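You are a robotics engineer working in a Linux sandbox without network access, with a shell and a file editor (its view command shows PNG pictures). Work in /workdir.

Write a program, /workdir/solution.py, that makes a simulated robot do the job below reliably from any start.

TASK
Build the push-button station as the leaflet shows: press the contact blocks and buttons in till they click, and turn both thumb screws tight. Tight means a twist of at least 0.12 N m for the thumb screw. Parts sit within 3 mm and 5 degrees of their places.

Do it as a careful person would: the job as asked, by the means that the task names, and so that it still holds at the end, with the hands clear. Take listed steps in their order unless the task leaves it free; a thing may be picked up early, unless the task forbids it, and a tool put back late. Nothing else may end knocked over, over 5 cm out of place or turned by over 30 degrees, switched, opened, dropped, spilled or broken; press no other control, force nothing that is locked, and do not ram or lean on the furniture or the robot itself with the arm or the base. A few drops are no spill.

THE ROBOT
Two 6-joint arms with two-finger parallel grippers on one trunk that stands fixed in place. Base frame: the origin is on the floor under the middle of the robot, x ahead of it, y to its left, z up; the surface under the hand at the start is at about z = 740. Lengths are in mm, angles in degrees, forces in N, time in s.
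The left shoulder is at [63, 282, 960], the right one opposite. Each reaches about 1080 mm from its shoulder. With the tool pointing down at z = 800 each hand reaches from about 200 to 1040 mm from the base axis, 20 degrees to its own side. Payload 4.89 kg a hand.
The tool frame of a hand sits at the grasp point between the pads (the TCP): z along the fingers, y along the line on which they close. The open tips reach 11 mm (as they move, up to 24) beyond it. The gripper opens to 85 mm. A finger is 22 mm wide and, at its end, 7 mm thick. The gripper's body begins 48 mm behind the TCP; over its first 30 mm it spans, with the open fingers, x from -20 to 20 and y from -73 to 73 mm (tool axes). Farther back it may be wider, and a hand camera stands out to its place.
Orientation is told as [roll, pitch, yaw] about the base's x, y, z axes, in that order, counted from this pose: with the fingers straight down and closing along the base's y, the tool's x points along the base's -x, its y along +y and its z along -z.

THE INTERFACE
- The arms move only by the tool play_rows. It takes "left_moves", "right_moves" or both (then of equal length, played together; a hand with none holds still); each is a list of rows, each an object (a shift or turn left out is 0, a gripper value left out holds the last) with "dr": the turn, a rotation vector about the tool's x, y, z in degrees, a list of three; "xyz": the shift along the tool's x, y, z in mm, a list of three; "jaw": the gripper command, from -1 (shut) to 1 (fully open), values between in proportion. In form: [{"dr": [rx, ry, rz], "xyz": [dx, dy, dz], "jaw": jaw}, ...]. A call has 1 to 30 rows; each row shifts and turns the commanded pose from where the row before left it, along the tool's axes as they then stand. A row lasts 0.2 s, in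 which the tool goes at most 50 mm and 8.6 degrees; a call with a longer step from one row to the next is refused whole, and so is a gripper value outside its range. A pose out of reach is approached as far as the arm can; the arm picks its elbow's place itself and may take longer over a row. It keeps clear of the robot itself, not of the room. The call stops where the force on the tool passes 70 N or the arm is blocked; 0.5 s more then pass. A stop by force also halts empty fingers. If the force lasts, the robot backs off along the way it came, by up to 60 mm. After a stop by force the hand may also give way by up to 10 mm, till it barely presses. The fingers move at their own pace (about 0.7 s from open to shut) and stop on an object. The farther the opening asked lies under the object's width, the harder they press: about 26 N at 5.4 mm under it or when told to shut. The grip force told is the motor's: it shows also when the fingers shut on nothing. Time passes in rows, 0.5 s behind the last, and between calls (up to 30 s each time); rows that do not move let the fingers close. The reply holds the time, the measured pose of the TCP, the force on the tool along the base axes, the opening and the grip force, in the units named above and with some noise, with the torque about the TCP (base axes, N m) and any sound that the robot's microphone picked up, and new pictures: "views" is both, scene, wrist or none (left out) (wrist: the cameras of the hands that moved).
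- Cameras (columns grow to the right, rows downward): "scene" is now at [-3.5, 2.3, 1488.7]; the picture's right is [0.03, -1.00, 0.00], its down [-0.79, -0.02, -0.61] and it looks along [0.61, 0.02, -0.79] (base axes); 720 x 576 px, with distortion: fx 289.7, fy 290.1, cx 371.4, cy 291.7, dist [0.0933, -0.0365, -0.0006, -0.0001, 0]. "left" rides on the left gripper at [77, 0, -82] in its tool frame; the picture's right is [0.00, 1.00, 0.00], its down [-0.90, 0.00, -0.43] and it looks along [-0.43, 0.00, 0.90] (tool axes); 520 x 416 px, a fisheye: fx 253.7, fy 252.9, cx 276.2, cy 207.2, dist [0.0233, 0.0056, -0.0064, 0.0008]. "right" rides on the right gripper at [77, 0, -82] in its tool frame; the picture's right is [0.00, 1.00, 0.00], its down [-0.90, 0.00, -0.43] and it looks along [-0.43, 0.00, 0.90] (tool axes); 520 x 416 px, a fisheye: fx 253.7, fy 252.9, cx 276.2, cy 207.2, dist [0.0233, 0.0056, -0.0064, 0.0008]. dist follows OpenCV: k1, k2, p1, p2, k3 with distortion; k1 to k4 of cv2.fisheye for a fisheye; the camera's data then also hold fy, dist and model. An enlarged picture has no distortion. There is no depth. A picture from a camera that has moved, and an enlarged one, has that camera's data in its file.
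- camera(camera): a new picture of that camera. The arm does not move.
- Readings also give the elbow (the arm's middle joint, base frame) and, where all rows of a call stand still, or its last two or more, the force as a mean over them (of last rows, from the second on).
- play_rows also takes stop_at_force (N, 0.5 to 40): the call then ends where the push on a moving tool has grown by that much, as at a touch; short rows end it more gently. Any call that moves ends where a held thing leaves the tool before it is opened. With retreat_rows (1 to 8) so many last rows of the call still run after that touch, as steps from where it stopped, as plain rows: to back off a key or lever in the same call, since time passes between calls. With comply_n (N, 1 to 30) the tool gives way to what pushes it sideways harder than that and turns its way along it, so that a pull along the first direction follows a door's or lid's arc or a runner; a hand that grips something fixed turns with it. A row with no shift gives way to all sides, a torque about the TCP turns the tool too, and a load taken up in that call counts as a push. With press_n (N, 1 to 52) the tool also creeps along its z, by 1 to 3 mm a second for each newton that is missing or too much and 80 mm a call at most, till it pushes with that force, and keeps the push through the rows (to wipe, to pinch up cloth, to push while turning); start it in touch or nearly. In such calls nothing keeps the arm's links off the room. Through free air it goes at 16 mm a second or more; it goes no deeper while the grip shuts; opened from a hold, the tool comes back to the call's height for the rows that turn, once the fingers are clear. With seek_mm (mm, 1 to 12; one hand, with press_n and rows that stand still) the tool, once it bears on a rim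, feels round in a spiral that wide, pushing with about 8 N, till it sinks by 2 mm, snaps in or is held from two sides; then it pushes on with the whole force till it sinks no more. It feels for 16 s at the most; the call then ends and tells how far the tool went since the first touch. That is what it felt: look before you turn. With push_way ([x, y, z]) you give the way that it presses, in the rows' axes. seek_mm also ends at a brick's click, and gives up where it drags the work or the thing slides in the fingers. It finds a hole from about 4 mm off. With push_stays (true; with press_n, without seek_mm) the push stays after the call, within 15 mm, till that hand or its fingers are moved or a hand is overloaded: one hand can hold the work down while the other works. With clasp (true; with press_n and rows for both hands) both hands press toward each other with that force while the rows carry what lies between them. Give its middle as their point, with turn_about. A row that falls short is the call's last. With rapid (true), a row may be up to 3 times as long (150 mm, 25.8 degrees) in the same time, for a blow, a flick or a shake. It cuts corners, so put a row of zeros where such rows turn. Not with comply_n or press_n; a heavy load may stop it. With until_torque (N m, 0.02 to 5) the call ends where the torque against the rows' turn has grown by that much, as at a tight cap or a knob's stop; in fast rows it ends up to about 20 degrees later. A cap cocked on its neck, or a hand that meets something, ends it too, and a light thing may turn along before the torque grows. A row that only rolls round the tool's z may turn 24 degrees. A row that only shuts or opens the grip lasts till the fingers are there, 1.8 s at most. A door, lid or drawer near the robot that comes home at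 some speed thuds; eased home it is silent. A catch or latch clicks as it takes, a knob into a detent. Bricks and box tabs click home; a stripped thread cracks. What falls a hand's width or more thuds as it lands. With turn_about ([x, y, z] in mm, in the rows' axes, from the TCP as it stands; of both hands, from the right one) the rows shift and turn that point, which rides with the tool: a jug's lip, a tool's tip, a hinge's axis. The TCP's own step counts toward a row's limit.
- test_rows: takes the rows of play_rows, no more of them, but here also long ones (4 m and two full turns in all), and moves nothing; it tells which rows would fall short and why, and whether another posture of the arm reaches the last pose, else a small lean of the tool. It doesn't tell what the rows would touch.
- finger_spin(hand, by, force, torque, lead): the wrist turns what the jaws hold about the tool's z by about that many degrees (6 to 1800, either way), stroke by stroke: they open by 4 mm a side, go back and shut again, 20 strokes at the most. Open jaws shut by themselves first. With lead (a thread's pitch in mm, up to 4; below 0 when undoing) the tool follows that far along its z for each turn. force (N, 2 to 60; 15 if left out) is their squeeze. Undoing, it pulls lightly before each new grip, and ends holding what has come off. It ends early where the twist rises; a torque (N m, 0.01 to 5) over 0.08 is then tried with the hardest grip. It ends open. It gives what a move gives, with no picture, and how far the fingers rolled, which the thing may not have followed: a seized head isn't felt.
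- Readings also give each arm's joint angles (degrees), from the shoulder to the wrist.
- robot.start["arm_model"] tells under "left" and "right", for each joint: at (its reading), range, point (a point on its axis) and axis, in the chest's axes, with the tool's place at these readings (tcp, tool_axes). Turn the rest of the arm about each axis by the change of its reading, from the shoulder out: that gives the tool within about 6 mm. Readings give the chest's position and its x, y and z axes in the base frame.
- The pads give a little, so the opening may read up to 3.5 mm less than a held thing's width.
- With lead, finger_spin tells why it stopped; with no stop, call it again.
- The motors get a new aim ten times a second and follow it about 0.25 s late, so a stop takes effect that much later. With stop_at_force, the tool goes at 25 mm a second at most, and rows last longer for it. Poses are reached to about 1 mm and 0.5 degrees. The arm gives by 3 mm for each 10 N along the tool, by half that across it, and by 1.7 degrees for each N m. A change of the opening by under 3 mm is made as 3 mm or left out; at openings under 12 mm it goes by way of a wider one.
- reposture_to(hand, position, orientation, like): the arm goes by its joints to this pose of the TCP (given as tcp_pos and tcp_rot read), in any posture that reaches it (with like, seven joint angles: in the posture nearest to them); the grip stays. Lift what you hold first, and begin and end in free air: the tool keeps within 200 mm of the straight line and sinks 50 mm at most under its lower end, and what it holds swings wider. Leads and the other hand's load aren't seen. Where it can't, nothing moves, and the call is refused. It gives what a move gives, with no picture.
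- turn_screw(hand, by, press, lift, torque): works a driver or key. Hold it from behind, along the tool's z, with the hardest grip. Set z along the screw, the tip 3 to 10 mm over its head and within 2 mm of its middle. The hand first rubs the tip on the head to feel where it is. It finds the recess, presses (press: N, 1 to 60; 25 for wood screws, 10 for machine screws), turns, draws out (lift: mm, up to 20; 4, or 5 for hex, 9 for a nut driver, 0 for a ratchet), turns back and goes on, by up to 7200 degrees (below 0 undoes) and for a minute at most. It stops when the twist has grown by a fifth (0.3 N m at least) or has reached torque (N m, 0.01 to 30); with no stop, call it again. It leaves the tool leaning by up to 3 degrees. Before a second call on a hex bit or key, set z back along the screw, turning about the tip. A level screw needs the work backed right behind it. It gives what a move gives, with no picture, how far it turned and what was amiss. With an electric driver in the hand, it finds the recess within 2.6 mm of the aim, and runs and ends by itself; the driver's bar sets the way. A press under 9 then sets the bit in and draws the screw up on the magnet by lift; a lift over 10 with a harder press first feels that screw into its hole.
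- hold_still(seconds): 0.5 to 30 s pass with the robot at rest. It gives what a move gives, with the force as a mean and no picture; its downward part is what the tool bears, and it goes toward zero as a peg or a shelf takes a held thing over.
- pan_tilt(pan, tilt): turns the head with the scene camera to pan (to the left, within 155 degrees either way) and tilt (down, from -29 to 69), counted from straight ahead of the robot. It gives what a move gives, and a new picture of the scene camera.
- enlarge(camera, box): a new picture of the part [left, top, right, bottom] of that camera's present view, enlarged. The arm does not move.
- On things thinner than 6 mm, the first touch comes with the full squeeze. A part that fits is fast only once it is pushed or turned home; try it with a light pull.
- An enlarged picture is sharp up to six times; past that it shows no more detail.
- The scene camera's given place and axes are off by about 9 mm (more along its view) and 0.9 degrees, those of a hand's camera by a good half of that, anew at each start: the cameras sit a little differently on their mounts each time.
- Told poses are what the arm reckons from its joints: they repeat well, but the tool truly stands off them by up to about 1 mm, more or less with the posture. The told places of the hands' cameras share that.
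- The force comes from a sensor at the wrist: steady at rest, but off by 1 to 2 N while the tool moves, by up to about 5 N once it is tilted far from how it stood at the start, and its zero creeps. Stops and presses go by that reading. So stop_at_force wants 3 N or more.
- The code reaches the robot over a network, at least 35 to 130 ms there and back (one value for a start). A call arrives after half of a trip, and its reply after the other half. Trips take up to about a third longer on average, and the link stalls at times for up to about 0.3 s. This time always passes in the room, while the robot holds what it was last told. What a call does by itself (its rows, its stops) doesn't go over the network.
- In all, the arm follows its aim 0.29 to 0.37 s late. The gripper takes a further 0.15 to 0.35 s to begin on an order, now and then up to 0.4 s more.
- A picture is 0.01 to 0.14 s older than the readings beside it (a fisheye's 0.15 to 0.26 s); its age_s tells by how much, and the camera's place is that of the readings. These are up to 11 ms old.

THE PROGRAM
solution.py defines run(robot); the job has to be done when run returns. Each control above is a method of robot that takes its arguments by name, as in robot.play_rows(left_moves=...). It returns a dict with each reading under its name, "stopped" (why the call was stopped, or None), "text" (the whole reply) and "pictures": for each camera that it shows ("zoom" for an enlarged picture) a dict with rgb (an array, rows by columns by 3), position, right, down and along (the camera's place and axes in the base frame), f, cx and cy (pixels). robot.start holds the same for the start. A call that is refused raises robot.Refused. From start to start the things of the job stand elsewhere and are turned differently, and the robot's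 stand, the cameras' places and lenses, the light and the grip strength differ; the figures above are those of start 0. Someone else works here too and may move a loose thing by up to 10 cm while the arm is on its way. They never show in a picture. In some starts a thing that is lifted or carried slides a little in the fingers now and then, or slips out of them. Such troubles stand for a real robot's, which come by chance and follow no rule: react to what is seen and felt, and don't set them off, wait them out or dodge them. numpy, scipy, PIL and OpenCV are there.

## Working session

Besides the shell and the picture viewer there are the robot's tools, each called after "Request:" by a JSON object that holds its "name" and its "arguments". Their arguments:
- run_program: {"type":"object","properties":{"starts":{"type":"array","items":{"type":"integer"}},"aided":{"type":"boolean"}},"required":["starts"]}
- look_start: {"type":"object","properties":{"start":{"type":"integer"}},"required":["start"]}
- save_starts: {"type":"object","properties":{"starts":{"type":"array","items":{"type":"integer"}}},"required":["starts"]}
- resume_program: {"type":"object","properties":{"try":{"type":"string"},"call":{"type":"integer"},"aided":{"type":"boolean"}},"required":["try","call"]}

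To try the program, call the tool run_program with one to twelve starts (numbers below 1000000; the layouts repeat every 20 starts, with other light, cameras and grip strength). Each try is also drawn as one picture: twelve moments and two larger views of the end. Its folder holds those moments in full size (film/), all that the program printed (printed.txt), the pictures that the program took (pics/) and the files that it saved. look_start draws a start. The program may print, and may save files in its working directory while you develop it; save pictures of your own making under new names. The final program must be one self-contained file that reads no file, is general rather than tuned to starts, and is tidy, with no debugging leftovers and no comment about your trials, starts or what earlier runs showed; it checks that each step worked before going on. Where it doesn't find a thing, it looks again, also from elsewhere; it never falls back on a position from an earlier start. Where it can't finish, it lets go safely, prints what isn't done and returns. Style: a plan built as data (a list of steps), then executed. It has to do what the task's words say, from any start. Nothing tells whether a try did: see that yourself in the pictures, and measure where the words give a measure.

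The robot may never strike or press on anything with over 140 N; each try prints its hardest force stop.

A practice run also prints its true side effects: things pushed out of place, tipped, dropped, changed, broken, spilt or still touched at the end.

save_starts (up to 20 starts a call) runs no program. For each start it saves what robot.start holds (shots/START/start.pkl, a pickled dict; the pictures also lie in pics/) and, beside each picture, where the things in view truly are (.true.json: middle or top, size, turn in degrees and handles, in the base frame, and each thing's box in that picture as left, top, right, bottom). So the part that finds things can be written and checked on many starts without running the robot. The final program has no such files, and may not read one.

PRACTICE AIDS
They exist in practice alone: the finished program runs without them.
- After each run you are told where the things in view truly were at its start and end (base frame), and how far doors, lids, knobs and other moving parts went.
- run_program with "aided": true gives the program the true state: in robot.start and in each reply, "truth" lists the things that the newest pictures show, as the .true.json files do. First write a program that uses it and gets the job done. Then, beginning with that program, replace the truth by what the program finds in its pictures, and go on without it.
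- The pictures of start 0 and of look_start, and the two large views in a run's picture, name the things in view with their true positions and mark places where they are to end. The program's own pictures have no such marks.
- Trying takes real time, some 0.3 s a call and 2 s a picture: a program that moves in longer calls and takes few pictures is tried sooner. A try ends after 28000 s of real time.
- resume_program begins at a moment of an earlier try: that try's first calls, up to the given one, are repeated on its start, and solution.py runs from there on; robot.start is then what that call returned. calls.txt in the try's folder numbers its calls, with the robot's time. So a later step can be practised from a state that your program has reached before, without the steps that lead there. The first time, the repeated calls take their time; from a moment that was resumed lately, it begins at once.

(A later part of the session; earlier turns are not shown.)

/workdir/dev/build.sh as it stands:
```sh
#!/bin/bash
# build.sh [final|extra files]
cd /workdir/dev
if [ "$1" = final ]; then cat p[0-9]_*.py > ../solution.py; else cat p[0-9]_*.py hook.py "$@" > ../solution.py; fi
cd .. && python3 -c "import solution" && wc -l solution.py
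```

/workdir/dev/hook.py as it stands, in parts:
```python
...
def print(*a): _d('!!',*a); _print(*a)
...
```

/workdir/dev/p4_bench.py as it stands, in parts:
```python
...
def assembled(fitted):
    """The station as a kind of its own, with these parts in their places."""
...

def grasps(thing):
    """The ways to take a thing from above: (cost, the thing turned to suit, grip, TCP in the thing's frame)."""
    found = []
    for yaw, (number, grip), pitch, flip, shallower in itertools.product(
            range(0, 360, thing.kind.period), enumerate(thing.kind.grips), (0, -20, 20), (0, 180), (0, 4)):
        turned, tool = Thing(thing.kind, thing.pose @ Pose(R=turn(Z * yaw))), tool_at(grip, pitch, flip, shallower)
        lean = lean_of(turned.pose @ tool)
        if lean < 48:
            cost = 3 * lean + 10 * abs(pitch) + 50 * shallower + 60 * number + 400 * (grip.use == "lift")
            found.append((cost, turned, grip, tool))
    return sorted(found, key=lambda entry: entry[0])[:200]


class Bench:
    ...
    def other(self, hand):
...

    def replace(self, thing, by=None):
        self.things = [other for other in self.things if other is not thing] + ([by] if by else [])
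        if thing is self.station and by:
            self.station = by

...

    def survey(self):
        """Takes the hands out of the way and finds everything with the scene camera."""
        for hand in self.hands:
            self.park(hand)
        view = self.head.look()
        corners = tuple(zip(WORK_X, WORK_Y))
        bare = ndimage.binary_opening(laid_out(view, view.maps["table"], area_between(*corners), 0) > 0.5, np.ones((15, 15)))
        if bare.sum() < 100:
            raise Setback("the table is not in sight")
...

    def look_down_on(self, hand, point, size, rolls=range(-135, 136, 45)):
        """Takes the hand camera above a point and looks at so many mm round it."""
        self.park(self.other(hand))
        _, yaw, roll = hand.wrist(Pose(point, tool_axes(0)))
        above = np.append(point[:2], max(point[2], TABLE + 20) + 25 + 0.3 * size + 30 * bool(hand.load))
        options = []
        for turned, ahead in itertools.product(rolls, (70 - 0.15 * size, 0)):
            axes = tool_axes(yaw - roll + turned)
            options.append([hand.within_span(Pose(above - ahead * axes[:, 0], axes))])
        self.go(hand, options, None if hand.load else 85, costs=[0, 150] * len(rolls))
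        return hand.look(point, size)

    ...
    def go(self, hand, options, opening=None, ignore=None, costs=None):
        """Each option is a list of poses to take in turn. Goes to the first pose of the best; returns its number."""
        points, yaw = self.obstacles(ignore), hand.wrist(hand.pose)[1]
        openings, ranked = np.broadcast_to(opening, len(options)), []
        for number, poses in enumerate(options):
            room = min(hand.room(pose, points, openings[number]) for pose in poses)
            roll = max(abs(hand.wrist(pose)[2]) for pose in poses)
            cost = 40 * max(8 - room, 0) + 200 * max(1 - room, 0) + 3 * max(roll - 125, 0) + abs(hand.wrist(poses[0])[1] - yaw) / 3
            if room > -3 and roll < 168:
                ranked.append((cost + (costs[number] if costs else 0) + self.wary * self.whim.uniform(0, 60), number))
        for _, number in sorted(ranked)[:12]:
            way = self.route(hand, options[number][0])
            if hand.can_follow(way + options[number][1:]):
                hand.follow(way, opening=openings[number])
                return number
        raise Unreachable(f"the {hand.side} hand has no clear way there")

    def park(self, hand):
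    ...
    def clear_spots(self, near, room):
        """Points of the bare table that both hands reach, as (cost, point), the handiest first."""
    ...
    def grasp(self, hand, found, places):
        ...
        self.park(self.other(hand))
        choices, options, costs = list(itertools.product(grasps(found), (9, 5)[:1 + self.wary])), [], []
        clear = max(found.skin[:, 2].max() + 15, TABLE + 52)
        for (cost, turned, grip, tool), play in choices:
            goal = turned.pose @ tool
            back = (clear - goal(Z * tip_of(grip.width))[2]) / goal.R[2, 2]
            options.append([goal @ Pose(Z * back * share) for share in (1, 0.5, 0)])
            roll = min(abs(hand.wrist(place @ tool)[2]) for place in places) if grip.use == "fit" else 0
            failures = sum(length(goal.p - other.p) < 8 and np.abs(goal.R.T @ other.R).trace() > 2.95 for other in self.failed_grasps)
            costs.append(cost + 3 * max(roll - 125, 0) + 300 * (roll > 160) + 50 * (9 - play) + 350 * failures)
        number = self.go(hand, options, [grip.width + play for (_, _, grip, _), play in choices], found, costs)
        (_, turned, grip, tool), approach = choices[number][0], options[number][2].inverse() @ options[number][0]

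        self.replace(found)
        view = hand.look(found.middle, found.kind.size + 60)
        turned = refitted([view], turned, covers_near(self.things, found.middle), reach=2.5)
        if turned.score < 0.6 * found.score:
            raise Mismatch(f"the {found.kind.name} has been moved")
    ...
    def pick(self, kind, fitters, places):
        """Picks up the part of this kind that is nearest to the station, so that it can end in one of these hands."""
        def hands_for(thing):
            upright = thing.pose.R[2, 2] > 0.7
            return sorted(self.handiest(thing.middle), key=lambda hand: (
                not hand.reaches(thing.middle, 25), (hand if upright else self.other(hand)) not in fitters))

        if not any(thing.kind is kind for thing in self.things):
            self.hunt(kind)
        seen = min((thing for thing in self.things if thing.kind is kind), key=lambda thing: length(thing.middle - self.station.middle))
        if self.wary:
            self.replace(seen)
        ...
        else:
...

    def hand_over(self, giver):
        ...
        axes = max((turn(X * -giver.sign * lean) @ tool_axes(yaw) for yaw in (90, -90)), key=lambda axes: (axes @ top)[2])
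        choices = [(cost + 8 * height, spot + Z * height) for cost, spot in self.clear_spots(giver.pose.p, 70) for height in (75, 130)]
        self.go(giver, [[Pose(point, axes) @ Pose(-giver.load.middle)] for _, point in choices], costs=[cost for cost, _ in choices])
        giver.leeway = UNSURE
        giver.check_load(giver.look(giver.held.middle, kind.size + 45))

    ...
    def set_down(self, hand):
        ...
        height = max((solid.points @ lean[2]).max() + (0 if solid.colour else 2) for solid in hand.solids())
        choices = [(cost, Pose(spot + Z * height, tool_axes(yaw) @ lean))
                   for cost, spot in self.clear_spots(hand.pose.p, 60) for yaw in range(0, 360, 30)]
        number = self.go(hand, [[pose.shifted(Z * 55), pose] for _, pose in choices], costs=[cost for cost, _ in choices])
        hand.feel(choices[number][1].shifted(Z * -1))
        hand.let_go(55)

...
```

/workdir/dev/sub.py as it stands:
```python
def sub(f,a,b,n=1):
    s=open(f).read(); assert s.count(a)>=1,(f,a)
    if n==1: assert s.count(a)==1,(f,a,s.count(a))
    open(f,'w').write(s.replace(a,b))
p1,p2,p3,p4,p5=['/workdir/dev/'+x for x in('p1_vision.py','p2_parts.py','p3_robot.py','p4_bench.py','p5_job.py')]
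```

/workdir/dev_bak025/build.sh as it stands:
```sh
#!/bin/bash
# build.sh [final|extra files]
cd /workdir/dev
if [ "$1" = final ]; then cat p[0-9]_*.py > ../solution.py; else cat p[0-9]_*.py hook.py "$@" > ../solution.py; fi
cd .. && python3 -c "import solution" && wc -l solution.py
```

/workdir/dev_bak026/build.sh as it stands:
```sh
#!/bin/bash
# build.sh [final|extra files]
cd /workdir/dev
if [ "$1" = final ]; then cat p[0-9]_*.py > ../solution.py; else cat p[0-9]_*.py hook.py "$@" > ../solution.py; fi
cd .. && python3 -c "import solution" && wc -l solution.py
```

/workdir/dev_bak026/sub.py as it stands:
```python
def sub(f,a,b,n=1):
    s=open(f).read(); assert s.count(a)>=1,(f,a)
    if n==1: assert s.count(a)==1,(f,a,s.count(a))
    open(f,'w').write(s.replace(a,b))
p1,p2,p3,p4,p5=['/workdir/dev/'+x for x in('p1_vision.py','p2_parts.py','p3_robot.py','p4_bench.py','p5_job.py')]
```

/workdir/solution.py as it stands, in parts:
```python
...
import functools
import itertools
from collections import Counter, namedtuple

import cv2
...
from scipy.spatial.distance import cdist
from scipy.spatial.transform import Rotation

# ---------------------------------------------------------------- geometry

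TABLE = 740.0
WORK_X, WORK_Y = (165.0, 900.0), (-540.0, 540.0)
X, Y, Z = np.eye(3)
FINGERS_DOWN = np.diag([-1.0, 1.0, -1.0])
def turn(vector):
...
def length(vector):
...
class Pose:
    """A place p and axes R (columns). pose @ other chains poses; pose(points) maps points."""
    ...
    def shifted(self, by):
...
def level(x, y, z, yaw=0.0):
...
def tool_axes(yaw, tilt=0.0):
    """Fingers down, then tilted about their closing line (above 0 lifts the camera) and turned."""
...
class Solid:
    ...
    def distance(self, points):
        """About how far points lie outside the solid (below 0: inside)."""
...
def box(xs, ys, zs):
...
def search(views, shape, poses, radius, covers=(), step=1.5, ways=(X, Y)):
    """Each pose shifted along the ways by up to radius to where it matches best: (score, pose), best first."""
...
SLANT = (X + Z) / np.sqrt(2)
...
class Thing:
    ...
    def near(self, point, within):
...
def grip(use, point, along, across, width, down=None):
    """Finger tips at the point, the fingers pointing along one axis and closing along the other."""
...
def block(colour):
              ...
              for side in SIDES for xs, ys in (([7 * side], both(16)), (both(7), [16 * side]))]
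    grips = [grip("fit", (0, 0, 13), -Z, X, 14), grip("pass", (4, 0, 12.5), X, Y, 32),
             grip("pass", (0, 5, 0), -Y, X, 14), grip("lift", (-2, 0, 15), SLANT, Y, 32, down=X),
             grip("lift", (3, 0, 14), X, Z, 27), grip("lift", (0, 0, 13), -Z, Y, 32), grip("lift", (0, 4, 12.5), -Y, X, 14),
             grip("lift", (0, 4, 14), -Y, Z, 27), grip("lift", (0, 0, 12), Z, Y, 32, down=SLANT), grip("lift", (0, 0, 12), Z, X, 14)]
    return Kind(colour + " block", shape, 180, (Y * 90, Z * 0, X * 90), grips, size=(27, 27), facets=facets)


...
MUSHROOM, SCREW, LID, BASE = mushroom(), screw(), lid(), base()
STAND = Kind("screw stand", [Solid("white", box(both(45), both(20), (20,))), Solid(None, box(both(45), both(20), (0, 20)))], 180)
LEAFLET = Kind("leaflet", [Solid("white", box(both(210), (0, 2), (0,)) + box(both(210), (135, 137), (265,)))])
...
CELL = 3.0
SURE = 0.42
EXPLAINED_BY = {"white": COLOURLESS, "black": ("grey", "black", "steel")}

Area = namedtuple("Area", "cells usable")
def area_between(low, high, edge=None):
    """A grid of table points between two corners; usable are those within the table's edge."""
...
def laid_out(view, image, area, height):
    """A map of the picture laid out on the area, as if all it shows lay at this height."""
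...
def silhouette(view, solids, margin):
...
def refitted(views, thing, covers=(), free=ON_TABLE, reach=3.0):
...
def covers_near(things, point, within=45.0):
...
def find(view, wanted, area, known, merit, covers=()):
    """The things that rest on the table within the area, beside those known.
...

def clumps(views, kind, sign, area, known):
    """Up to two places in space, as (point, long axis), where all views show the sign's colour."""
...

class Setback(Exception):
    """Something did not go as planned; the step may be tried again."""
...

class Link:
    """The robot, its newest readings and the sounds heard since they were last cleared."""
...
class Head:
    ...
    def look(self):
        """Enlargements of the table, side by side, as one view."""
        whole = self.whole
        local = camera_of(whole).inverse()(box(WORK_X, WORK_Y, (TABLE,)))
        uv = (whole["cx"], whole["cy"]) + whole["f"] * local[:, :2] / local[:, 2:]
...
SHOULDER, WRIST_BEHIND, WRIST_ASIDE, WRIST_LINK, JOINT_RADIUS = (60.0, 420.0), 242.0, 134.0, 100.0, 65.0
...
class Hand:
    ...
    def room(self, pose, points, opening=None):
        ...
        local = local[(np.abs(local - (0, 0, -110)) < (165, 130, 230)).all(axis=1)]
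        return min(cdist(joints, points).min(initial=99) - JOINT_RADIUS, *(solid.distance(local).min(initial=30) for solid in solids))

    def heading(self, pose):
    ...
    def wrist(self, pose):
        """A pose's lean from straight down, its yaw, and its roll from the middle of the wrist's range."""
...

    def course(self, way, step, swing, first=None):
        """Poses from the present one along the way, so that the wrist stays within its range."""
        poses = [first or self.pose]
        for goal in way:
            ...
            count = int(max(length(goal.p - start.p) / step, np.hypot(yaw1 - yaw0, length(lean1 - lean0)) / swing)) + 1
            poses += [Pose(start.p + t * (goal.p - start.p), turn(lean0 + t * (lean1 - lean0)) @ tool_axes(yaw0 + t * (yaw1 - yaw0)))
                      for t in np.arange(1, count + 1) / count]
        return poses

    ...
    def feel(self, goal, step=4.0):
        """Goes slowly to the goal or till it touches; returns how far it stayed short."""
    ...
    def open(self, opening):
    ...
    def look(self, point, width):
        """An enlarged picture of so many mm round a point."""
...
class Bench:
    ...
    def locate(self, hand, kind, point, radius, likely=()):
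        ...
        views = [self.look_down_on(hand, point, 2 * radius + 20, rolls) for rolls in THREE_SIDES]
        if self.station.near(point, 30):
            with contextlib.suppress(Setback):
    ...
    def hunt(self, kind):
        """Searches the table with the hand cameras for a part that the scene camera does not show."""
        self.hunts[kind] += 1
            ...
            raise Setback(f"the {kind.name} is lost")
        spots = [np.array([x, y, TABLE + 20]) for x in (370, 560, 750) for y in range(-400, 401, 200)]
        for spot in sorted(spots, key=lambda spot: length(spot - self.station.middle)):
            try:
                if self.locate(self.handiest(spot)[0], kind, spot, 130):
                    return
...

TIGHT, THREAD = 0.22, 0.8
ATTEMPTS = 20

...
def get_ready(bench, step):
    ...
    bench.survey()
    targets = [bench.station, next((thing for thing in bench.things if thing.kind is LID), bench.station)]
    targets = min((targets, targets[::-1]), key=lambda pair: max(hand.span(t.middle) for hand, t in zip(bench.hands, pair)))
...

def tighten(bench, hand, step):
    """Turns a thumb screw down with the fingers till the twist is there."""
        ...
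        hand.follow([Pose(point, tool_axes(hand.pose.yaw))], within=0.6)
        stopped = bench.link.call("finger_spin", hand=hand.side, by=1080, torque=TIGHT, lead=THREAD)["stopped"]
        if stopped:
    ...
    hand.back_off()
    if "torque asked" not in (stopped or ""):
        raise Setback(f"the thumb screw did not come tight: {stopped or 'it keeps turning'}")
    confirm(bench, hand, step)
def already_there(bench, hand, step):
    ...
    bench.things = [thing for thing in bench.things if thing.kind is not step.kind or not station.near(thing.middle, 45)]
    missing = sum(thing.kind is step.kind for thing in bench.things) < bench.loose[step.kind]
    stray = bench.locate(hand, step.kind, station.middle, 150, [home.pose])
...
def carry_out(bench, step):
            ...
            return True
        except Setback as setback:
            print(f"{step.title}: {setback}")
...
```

```bash
cd /workdir; cat > /tmp/e4.py <<'EOF'
exec(open('/workdir/dev/sub.py').read())
s=open(p4).read(); a=s.index('    def survey(self):'); b=s.index('    def look_down_on')
open(p4,'w').write(s[:a]+'''    def still_there(self, view, thing):
        """Whether the picture shows a thing where it was."""
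        again = refitted([view], thing, covers_near([other for other in self.things if other is not thing], thing.middle))
        return again.score > SURE - 0.2 * (thing.kind is LEAFLET) and length(again.middle - thing.middle) < 6

    def survey(self):
        """Takes the hands out of the way and finds everything with the scene camera."""
        for hand in self.hands:
            self.park(hand)
        view = self.head.look()
        self.edge = find_table_edge(view)
        for hand in self.hands:
            hand.table_edge = self.edge
        area = area_between(*WORK_CORNERS, self.edge)

        known = [thing for thing in self.things if self.still_there(view, thing)]
        if not any(thing.kind is LEAFLET for thing in known):
            known += find_leaflet(view)
        station = self.station.kind if self.station else assembled([])
        missing = Counter([station, STAND]) + self.loose - Counter(thing.kind for thing in known)
        missing = dict(sorted(missing.items(), key=lambda item: (PLAINEST_FIRST.index(item[0].colour), not item[0].oblong)))
        free = Area(area.cells, area.usable & (self.foreign.query(area.cells)[0] > 14))
        self.things = known + find(view, missing, free, known, self.merit)

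        self.station = next((thing for thing in self.things if thing.kind is station), self.station)
        if self.station is None:
            raise Setback("the base is not in sight")
        self.replace(self.station, self.station)
        self.clutter = find_clutter(view, area, self.things)

'''+s[b:])
sub(p2,'''def clumps(views''','''def find_table_edge(view):
    """The line equations of the hull round the bare table top."""
    area = area_between(*WORK_CORNERS)
    bare = ndimage.binary_opening(laid_out(view, view.maps["table"], area, 0) > 0.5, np.ones((15, 15)))
    if bare.sum() < 100:
        raise Setback("the table is not in sight")
    return ConvexHull(area.cells[bare]).equations


def find_leaflet(view):
    """The leaflet, which stands at the back of the table, in a list; an empty list if it does not show."""
    poses = [level(760, 0, TABLE, yaw) for yaw in range(-120, -59, 5)]
    score, pose = search([view], LEAFLET.shape, poses, 300, step=10)[0]
    return [refitted([view], Thing(LEAFLET, pose), reach=10)] if score > 0.25 else []


def find_clutter(view, area, known):
    """Points that fill whatever stands on the table beside the known things."""
    unknown = (1 - view.maps["table"]) * (1 - silhouette(view, [solid for thing in known for solid in thing.shape], 9))
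    inside = Area(area.cells, ndimage.binary_erosion(area.usable, iterations=6))
    taken = ndimage.binary_opening(laid_out(view, unknown, inside, 15) > 0.6, np.ones((4, 4)))
    cells = area.cells[::2, ::2][taken[::2, ::2]]
    return np.vstack([np.column_stack([cells, np.full(len(cells), TABLE + z)]) for z in range(10, 91, 20)])


def clumps(views''')
sub(p2,'''SURE = 0.42
''','''SURE = 0.42
PLAINEST_FIRST = ("yellow", "grey", "green", "red", "blue", "white", "black")
''')
sub(p1,'''WORK_X, WORK_Y = (165.0, 900.0), (-540.0, 540.0)
''','''WORK_CORNERS = (165.0, -540.0), (900.0, 540.0)
''')
sub(p3,"box(WORK_X, WORK_Y, (TABLE,))","box(*zip(*WORK_CORNERS), (TABLE,))")
# exceptions go to the top
s=open(p3).read(); a=s.index('class Setback'); b=s.index('class Link'); exc=s[a:b]; open(p3,'w').write(s[:a]+s[b:])
sub(p1,'''from scipy.spatial.transform import Rotation

''','''from scipy.spatial.transform import Rotation


'''+exc)
sub(p1,"import itertools\n","import itertools\nimport re\n")
# long lines
sub(p2,'''    grips = [grip("fit", (0, 0, 13), -Z, X, 14), grip("pass", (4, 0, 12.5), X, Y, 32),
             grip("pass", (0, 5, 0), -Y, X, 14), grip("lift", (-2, 0, 15), SLANT, Y, 32, down=X),
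             grip("lift", (3, 0, 14), X, Z, 27), grip("lift", (0, 0, 13), -Z, Y, 32), grip("lift", (0, 4, 12.5), -Y, X, 14),
             grip("lift", (0, 4, 14), -Y, Z, 27), grip("lift", (0, 0, 12), Z, Y, 32, down=SLANT), grip("lift", (0, 0, 12), Z, X, 14)]
''','''    grips = [grip("fit", (0, 0, 13), -Z, X, 14), grip("pass", (4, 0, 12.5), X, Y, 32),
             grip("pass", (0, 5, 0), -Y, X, 14), grip("lift", (-2, 0, 15), SLANT, Y, 32, down=X),
             grip("lift", (3, 0, 14), X, Z, 27), grip("lift", (0, 0, 13), -Z, Y, 32),
             grip("lift", (0, 4, 12.5), -Y, X, 14), grip("lift", (0, 4, 14), -Y, Z, 27),
             grip("lift", (0, 0, 12), Z, Y, 32, down=SLANT), grip("lift", (0, 0, 12), Z, X, 14)]
''')
sub(p3,'''        return min(cdist(joints, points).min(initial=99) - JOINT_RADIUS, *(solid.distance(local).min(initial=30) for solid in solids))
''','''        gaps = [solid.distance(local).min(initial=30) for solid in solids]
        return min(*gaps, cdist(joints, points).min(initial=99) - JOINT_RADIUS)
''')
sub(p3,'''            poses += [Pose(start.p + t * (goal.p - start.p), turn(lean0 + t * (lean1 - lean0)) @ tool_axes(yaw0 + t * (yaw1 - yaw0)))
                      for t in np.arange(1, count + 1) / count]
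''','''            for t in np.arange(1, count + 1) / count:
                axes = turn(lean0 + t * (lean1 - lean0)) @ tool_axes(yaw0 + t * (yaw1 - yaw0))
                poses.append(Pose(start.p + t * (goal.p - start.p), axes))
''')
sub(p3,'''    def course(self, way, step, swing, first=None):''','''    def course(self, way, step, swing):''')
sub(p3,"poses = [first or self.pose]","poses = [self.pose]")
sub(p4,'''            cost = 40 * max(8 - room, 0) + 200 * max(1 - room, 0) + 3 * max(roll - 125, 0) + abs(hand.wrist(poses[0])[1] - yaw) / 3
''','''            swing = abs(hand.wrist(poses[0])[1] - yaw)
            cost = 40 * max(8 - room, 0) + 200 * max(1 - room, 0) + 3 * max(roll - 125, 0) + swing / 3
''')
sub(p4,'''            failures = sum(length(goal.p - other.p) < 8 and np.abs(goal.R.T @ other.R).trace() > 2.95 for other in self.failed_grasps)
''','''            failures = sum(same_grasp(goal, other) for other in self.failed_grasps)
''')
sub(p4,'''def grasps(thing):''','''def same_grasp(pose, other):
    """Whether the fingers stand about alike at two poses, either way round."""
    return length(pose.p - other.p) < 8 and np.abs(pose.R.T @ other.R).trace() > 2.95


def grasps(thing):''')
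sub(p4,'''        seen = min((thing for thing in self.things if thing.kind is kind), key=lambda thing: length(thing.middle - self.station.middle))
''','''        seen = min(self.of_kind(kind), key=lambda thing: length(thing.middle - self.station.middle))
''')
sub(p4,'''        if not any(thing.kind is kind for thing in self.things):
''','''        if not self.of_kind(kind):
''')
sub(p4,'''    def replace(self, thing, by=None):
''','''    def of_kind(self, kind):
        return [thing for thing in self.things if thing.kind is kind]

    def replace(self, thing, by=None):
        """Forgets a thing (if one is given) and notes another (if one is given)."""
''')
sub(p5,"missing = sum(thing.kind is step.kind for thing in bench.things) < bench.loose[step.kind]","missing = len(bench.of_kind(step.kind)) < bench.loose[step.kind]")
sub(p5,"targets = [bench.station, next((thing for thing in bench.things if thing.kind is LID), bench.station)]","targets = [bench.station, *(bench.of_kind(LID) or [bench.station])]")
sub(p4,'''        choices = [(cost + 8 * height, spot + Z * height) for cost, spot in self.clear_spots(giver.pose.p, 70) for height in (75, 130)]
        self.go(giver, [[Pose(point, axes) @ Pose(-giver.load.middle)] for _, point in choices], costs=[cost for cost, _ in choices])
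''','''        costs, points = zip(*((cost + 8 * height, spot + Z * height)
                              for cost, spot in self.clear_spots(giver.pose.p, 70) for height in (75, 130)))
        self.go(giver, [[Pose(point, axes) @ Pose(-giver.load.middle)] for point in points], costs=costs)
''')
sub(p4,'''        choices = [(cost, Pose(spot + Z * height, tool_axes(yaw) @ lean))
                   for cost, spot in self.clear_spots(hand.pose.p, 60) for yaw in range(0, 360, 30)]
        number = self.go(hand, [[pose.shifted(Z * 55), pose] for _, pose in choices], costs=[cost for cost, _ in choices])
        hand.feel(choices[number][1].shifted(Z * -1))
''','''        costs, goals = zip(*((cost, Pose(spot + Z * height, tool_axes(yaw) @ lean))
                             for cost, spot in self.clear_spots(hand.pose.p, 60) for yaw in range(0, 360, 30)))
        goal = goals[self.go(hand, [[goal.shifted(Z * 55), goal] for goal in goals], costs=costs)]
        hand.feel(goal.shifted(Z * -1))
''')
# tight
sub(p5,"TIGHT, THREAD = 0.22, 0.8\n","TWIST_ASKED, TWIST_ENOUGH = 0.22, 0.16\nTHREAD = 0.8\n")
sub(p5,"torque=TIGHT","torque=TWIST_ASKED")
sub(p5,'''    if "torque asked" not in (stopped or ""):
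''','''    if twist_told(stopped or "") < TWIST_ENOUGH:
''')
sub(p5,'''def tighten(bench''','''def twist_told(stopped):
    """The twist in N m that a spin of the fingers reached, read from why it stopped."""
    figure = re.search(r"about (\\d+\\.\\d+) N m", stopped)
    return float(figure[1]) if figure else TWIST_ASKED * ("torque asked" in stopped)


def tighten(bench''')
sub(p5,"except Setback as setback:","except (Setback, ValueError) as setback:")
EOF
python3 /tmp/e4.py; dev/build.sh final; awk 'length>130{print FILENAME": "FNR": "length}' dev/p[0-9]*.py; python3 - <<'EOF'
import re,ast,collections
s=open('/workdir/solution.py').read()
t=ast.parse(s)
names=collections.Counter(re.findall(r'[A-Za-z_]\w*',s))
for n in ast.walk(t):
    if isinstance(n,(ast.FunctionDef,ast.ClassDef)) and names[n.name]<2: print('unused',n.name)
    if isinstance(n,ast.Name) and isinstance(n.ctx,ast.Store) and names[n.id]<2: print('unused var',n.id,n.lineno)
    if isinstance(n,ast.FunctionDef):
        used={x.id for x in ast.walk(n) if isinstance(x,ast.Name) and isinstance(x.ctx,ast.Load)}
        for a in n.args.args:
            if a.arg not in used and a.arg!='self': print('unused arg',n.name,a.arg)
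        for x in ast.walk(n):
            if isinstance(x,ast.Name) and isinstance(x.ctx,ast.Store) and x.id not in used and x.id!='_': print('unused local',n.name,x.id)
import solution
print(solution.twist_told('it turns too hard, or the strokes slip, at about 0.21 N m'),solution.twist_told('the twist at the wrist rose to the torque asked for'),solution.twist_told(''))
import numpy as np; print(issubclass(np.linalg.LinAlgError,ValueError))
EOF
sed -n '/^class Bench/,$p' dev/p4_bench.py | sed -n 1,75p
```

```text
1739 solution.py
unused arg clear_away step
unused run
unused __call__
unused __matmul__
0.21 0.22 0.0
True
class Bench:
    """The robot and what it knows of the things on the table. It is wary once a step has had a setback."""

    def __init__(self, robot, parts):
        self.link = Link(robot)
        self.hands = [Hand(self.link, "left"), Hand(self.link, "right")]
        self.head = Head(self.link)
        self.loose, self.fitted = Counter(parts), []
        self.station, self.things, self.edge = None, [], None
        self.clutter, self.foreign = np.empty((0, 3)), cKDTree(np.empty((0, 2)))
        self.mismatches, self.failed_grasps, self.hunts = [], [], Counter()
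        self.wary, self.whim = False, np.random.default_rng(0)

    @property
    def holder(self):
        return next((hand for hand in self.hands if hand.load), None)

    def other(self, hand):
        return self.hands[hand is self.hands[0]]

    def handiest(self, point):
        """Both hands, the one that gets to the point more easily first."""
        return sorted(self.hands, key=lambda hand: (not hand.reaches(point), hand.span(point)))

    def of_kind(self, kind):
        return [thing for thing in self.things if thing.kind is kind]

    def replace(self, thing, by=None):
        """Forgets a thing (if one is given) and notes another (if one is given)."""
        self.things = [other for other in self.things if other is not thing] + ([by] if by else [])
        if thing is self.station and by:
            self.station = by

    def add_to_station(self, kind, place):
        self.loose[kind] -= 1
        self.fitted.append((kind, place))
        self.replace(self.station, Thing(assembled(self.fitted), self.station.pose))

    # -- looking

    def merit(self, thing):
        """How far a match is to be believed.

        Less if little of it shows, if it has proved wrong before, or if it lies on a foreign thing or at the table's edge.
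        """
        wrong = sum(other.kind.name == thing.kind.name and length(other.middle - thing.middle) < 25 for other in self.mismatches)
        foreign = self.foreign.query(thing.middle[:2])[0] < 8
        return thing.score * min(thing.seen / 45, 1) - 0.15 * wrong - 0.25 * foreign - (beyond(self.edge, thing.middle) > -12)

    def still_there(self, view, thing):
        """Whether the picture shows a thing where it was."""
        again = refitted([view], thing, covers_near([other for other in self.things if other is not thing], thing.middle))
        return again.score > SURE - 0.2 * (thing.kind is LEAFLET) and length(again.middle - thing.middle) < 6

    def survey(self):
        """Takes the hands out of the way and finds everything with the scene camera."""
        for hand in self.hands:
            self.park(hand)
        view = self.head.look()
        self.edge = find_table_edge(view)
        for hand in self.hands:
            hand.table_edge = self.edge
        area = area_between(*WORK_CORNERS, self.edge)

        known = [thing for thing in self.things if self.still_there(view, thing)]
        if not any(thing.kind is LEAFLET for thing in known):
            known += find_leaflet(view)
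        station = self.station.kind if self.station else assembled([])
        missing = Counter([station, STAND]) + self.loose - Counter(thing.kind for thing in known)
        missing = dict(sorted(missing.items(), key=lambda item: (PLAINEST_FIRST.index(item[0].colour), not item[0].oblong)))
        free = Area(area.cells, area.usable & (self.foreign.query(area.cells)[0] > 14))
        self.things = known + find(view, missing, free, known, self.merit)

        self.station = next((thing for thing in self.things if thing.kind is station), self.station)
        if self.station is None:
```

```bash
cd /workdir; cat > /tmp/e5.py <<'EOF'
exec(open('/workdir/dev/sub.py').read())
sub(p4,'''        self.station = next((thing for thing in self.things if thing.kind is station), self.station)
        if self.station is None:
            raise Setback("the base is not in sight")
        self.replace(self.station, self.station)
''','''        if not self.station and not self.of_kind(station):
            self.clutter = find_clutter(view, area, self.things)
            self.hunt(station)
        self.station = next(iter(self.of_kind(station)), self.station)
        self.replace(self.station, self.station)
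''')
sub(p4,"if self.station.near(point, 30):","if self.station and self.station.near(point, 30):")
sub(p4,'''        spots = [np.array([x, y, TABLE + 20]) for x in (370, 560, 750) for y in range(-400, 401, 200)]
        for spot in sorted(spots, key=lambda spot: length(spot - self.station.middle)):
''','''        spots = [np.array([x, y, TABLE + 20]) for x in (370, 560, 750) for y in range(-400, 401, 200)]
        first = self.station.middle if self.station else np.mean(spots, axis=0)
        for spot in sorted(spots, key=lambda spot: length(spot - first)):
''')
sub(p4,"for a part that the scene camera","for a thing that the scene camera")
EOF
python3 /tmp/e5.py; dev/build.sh final; cp solution.py /tmp/final_028.py
```

```text
1741 solution.py
```

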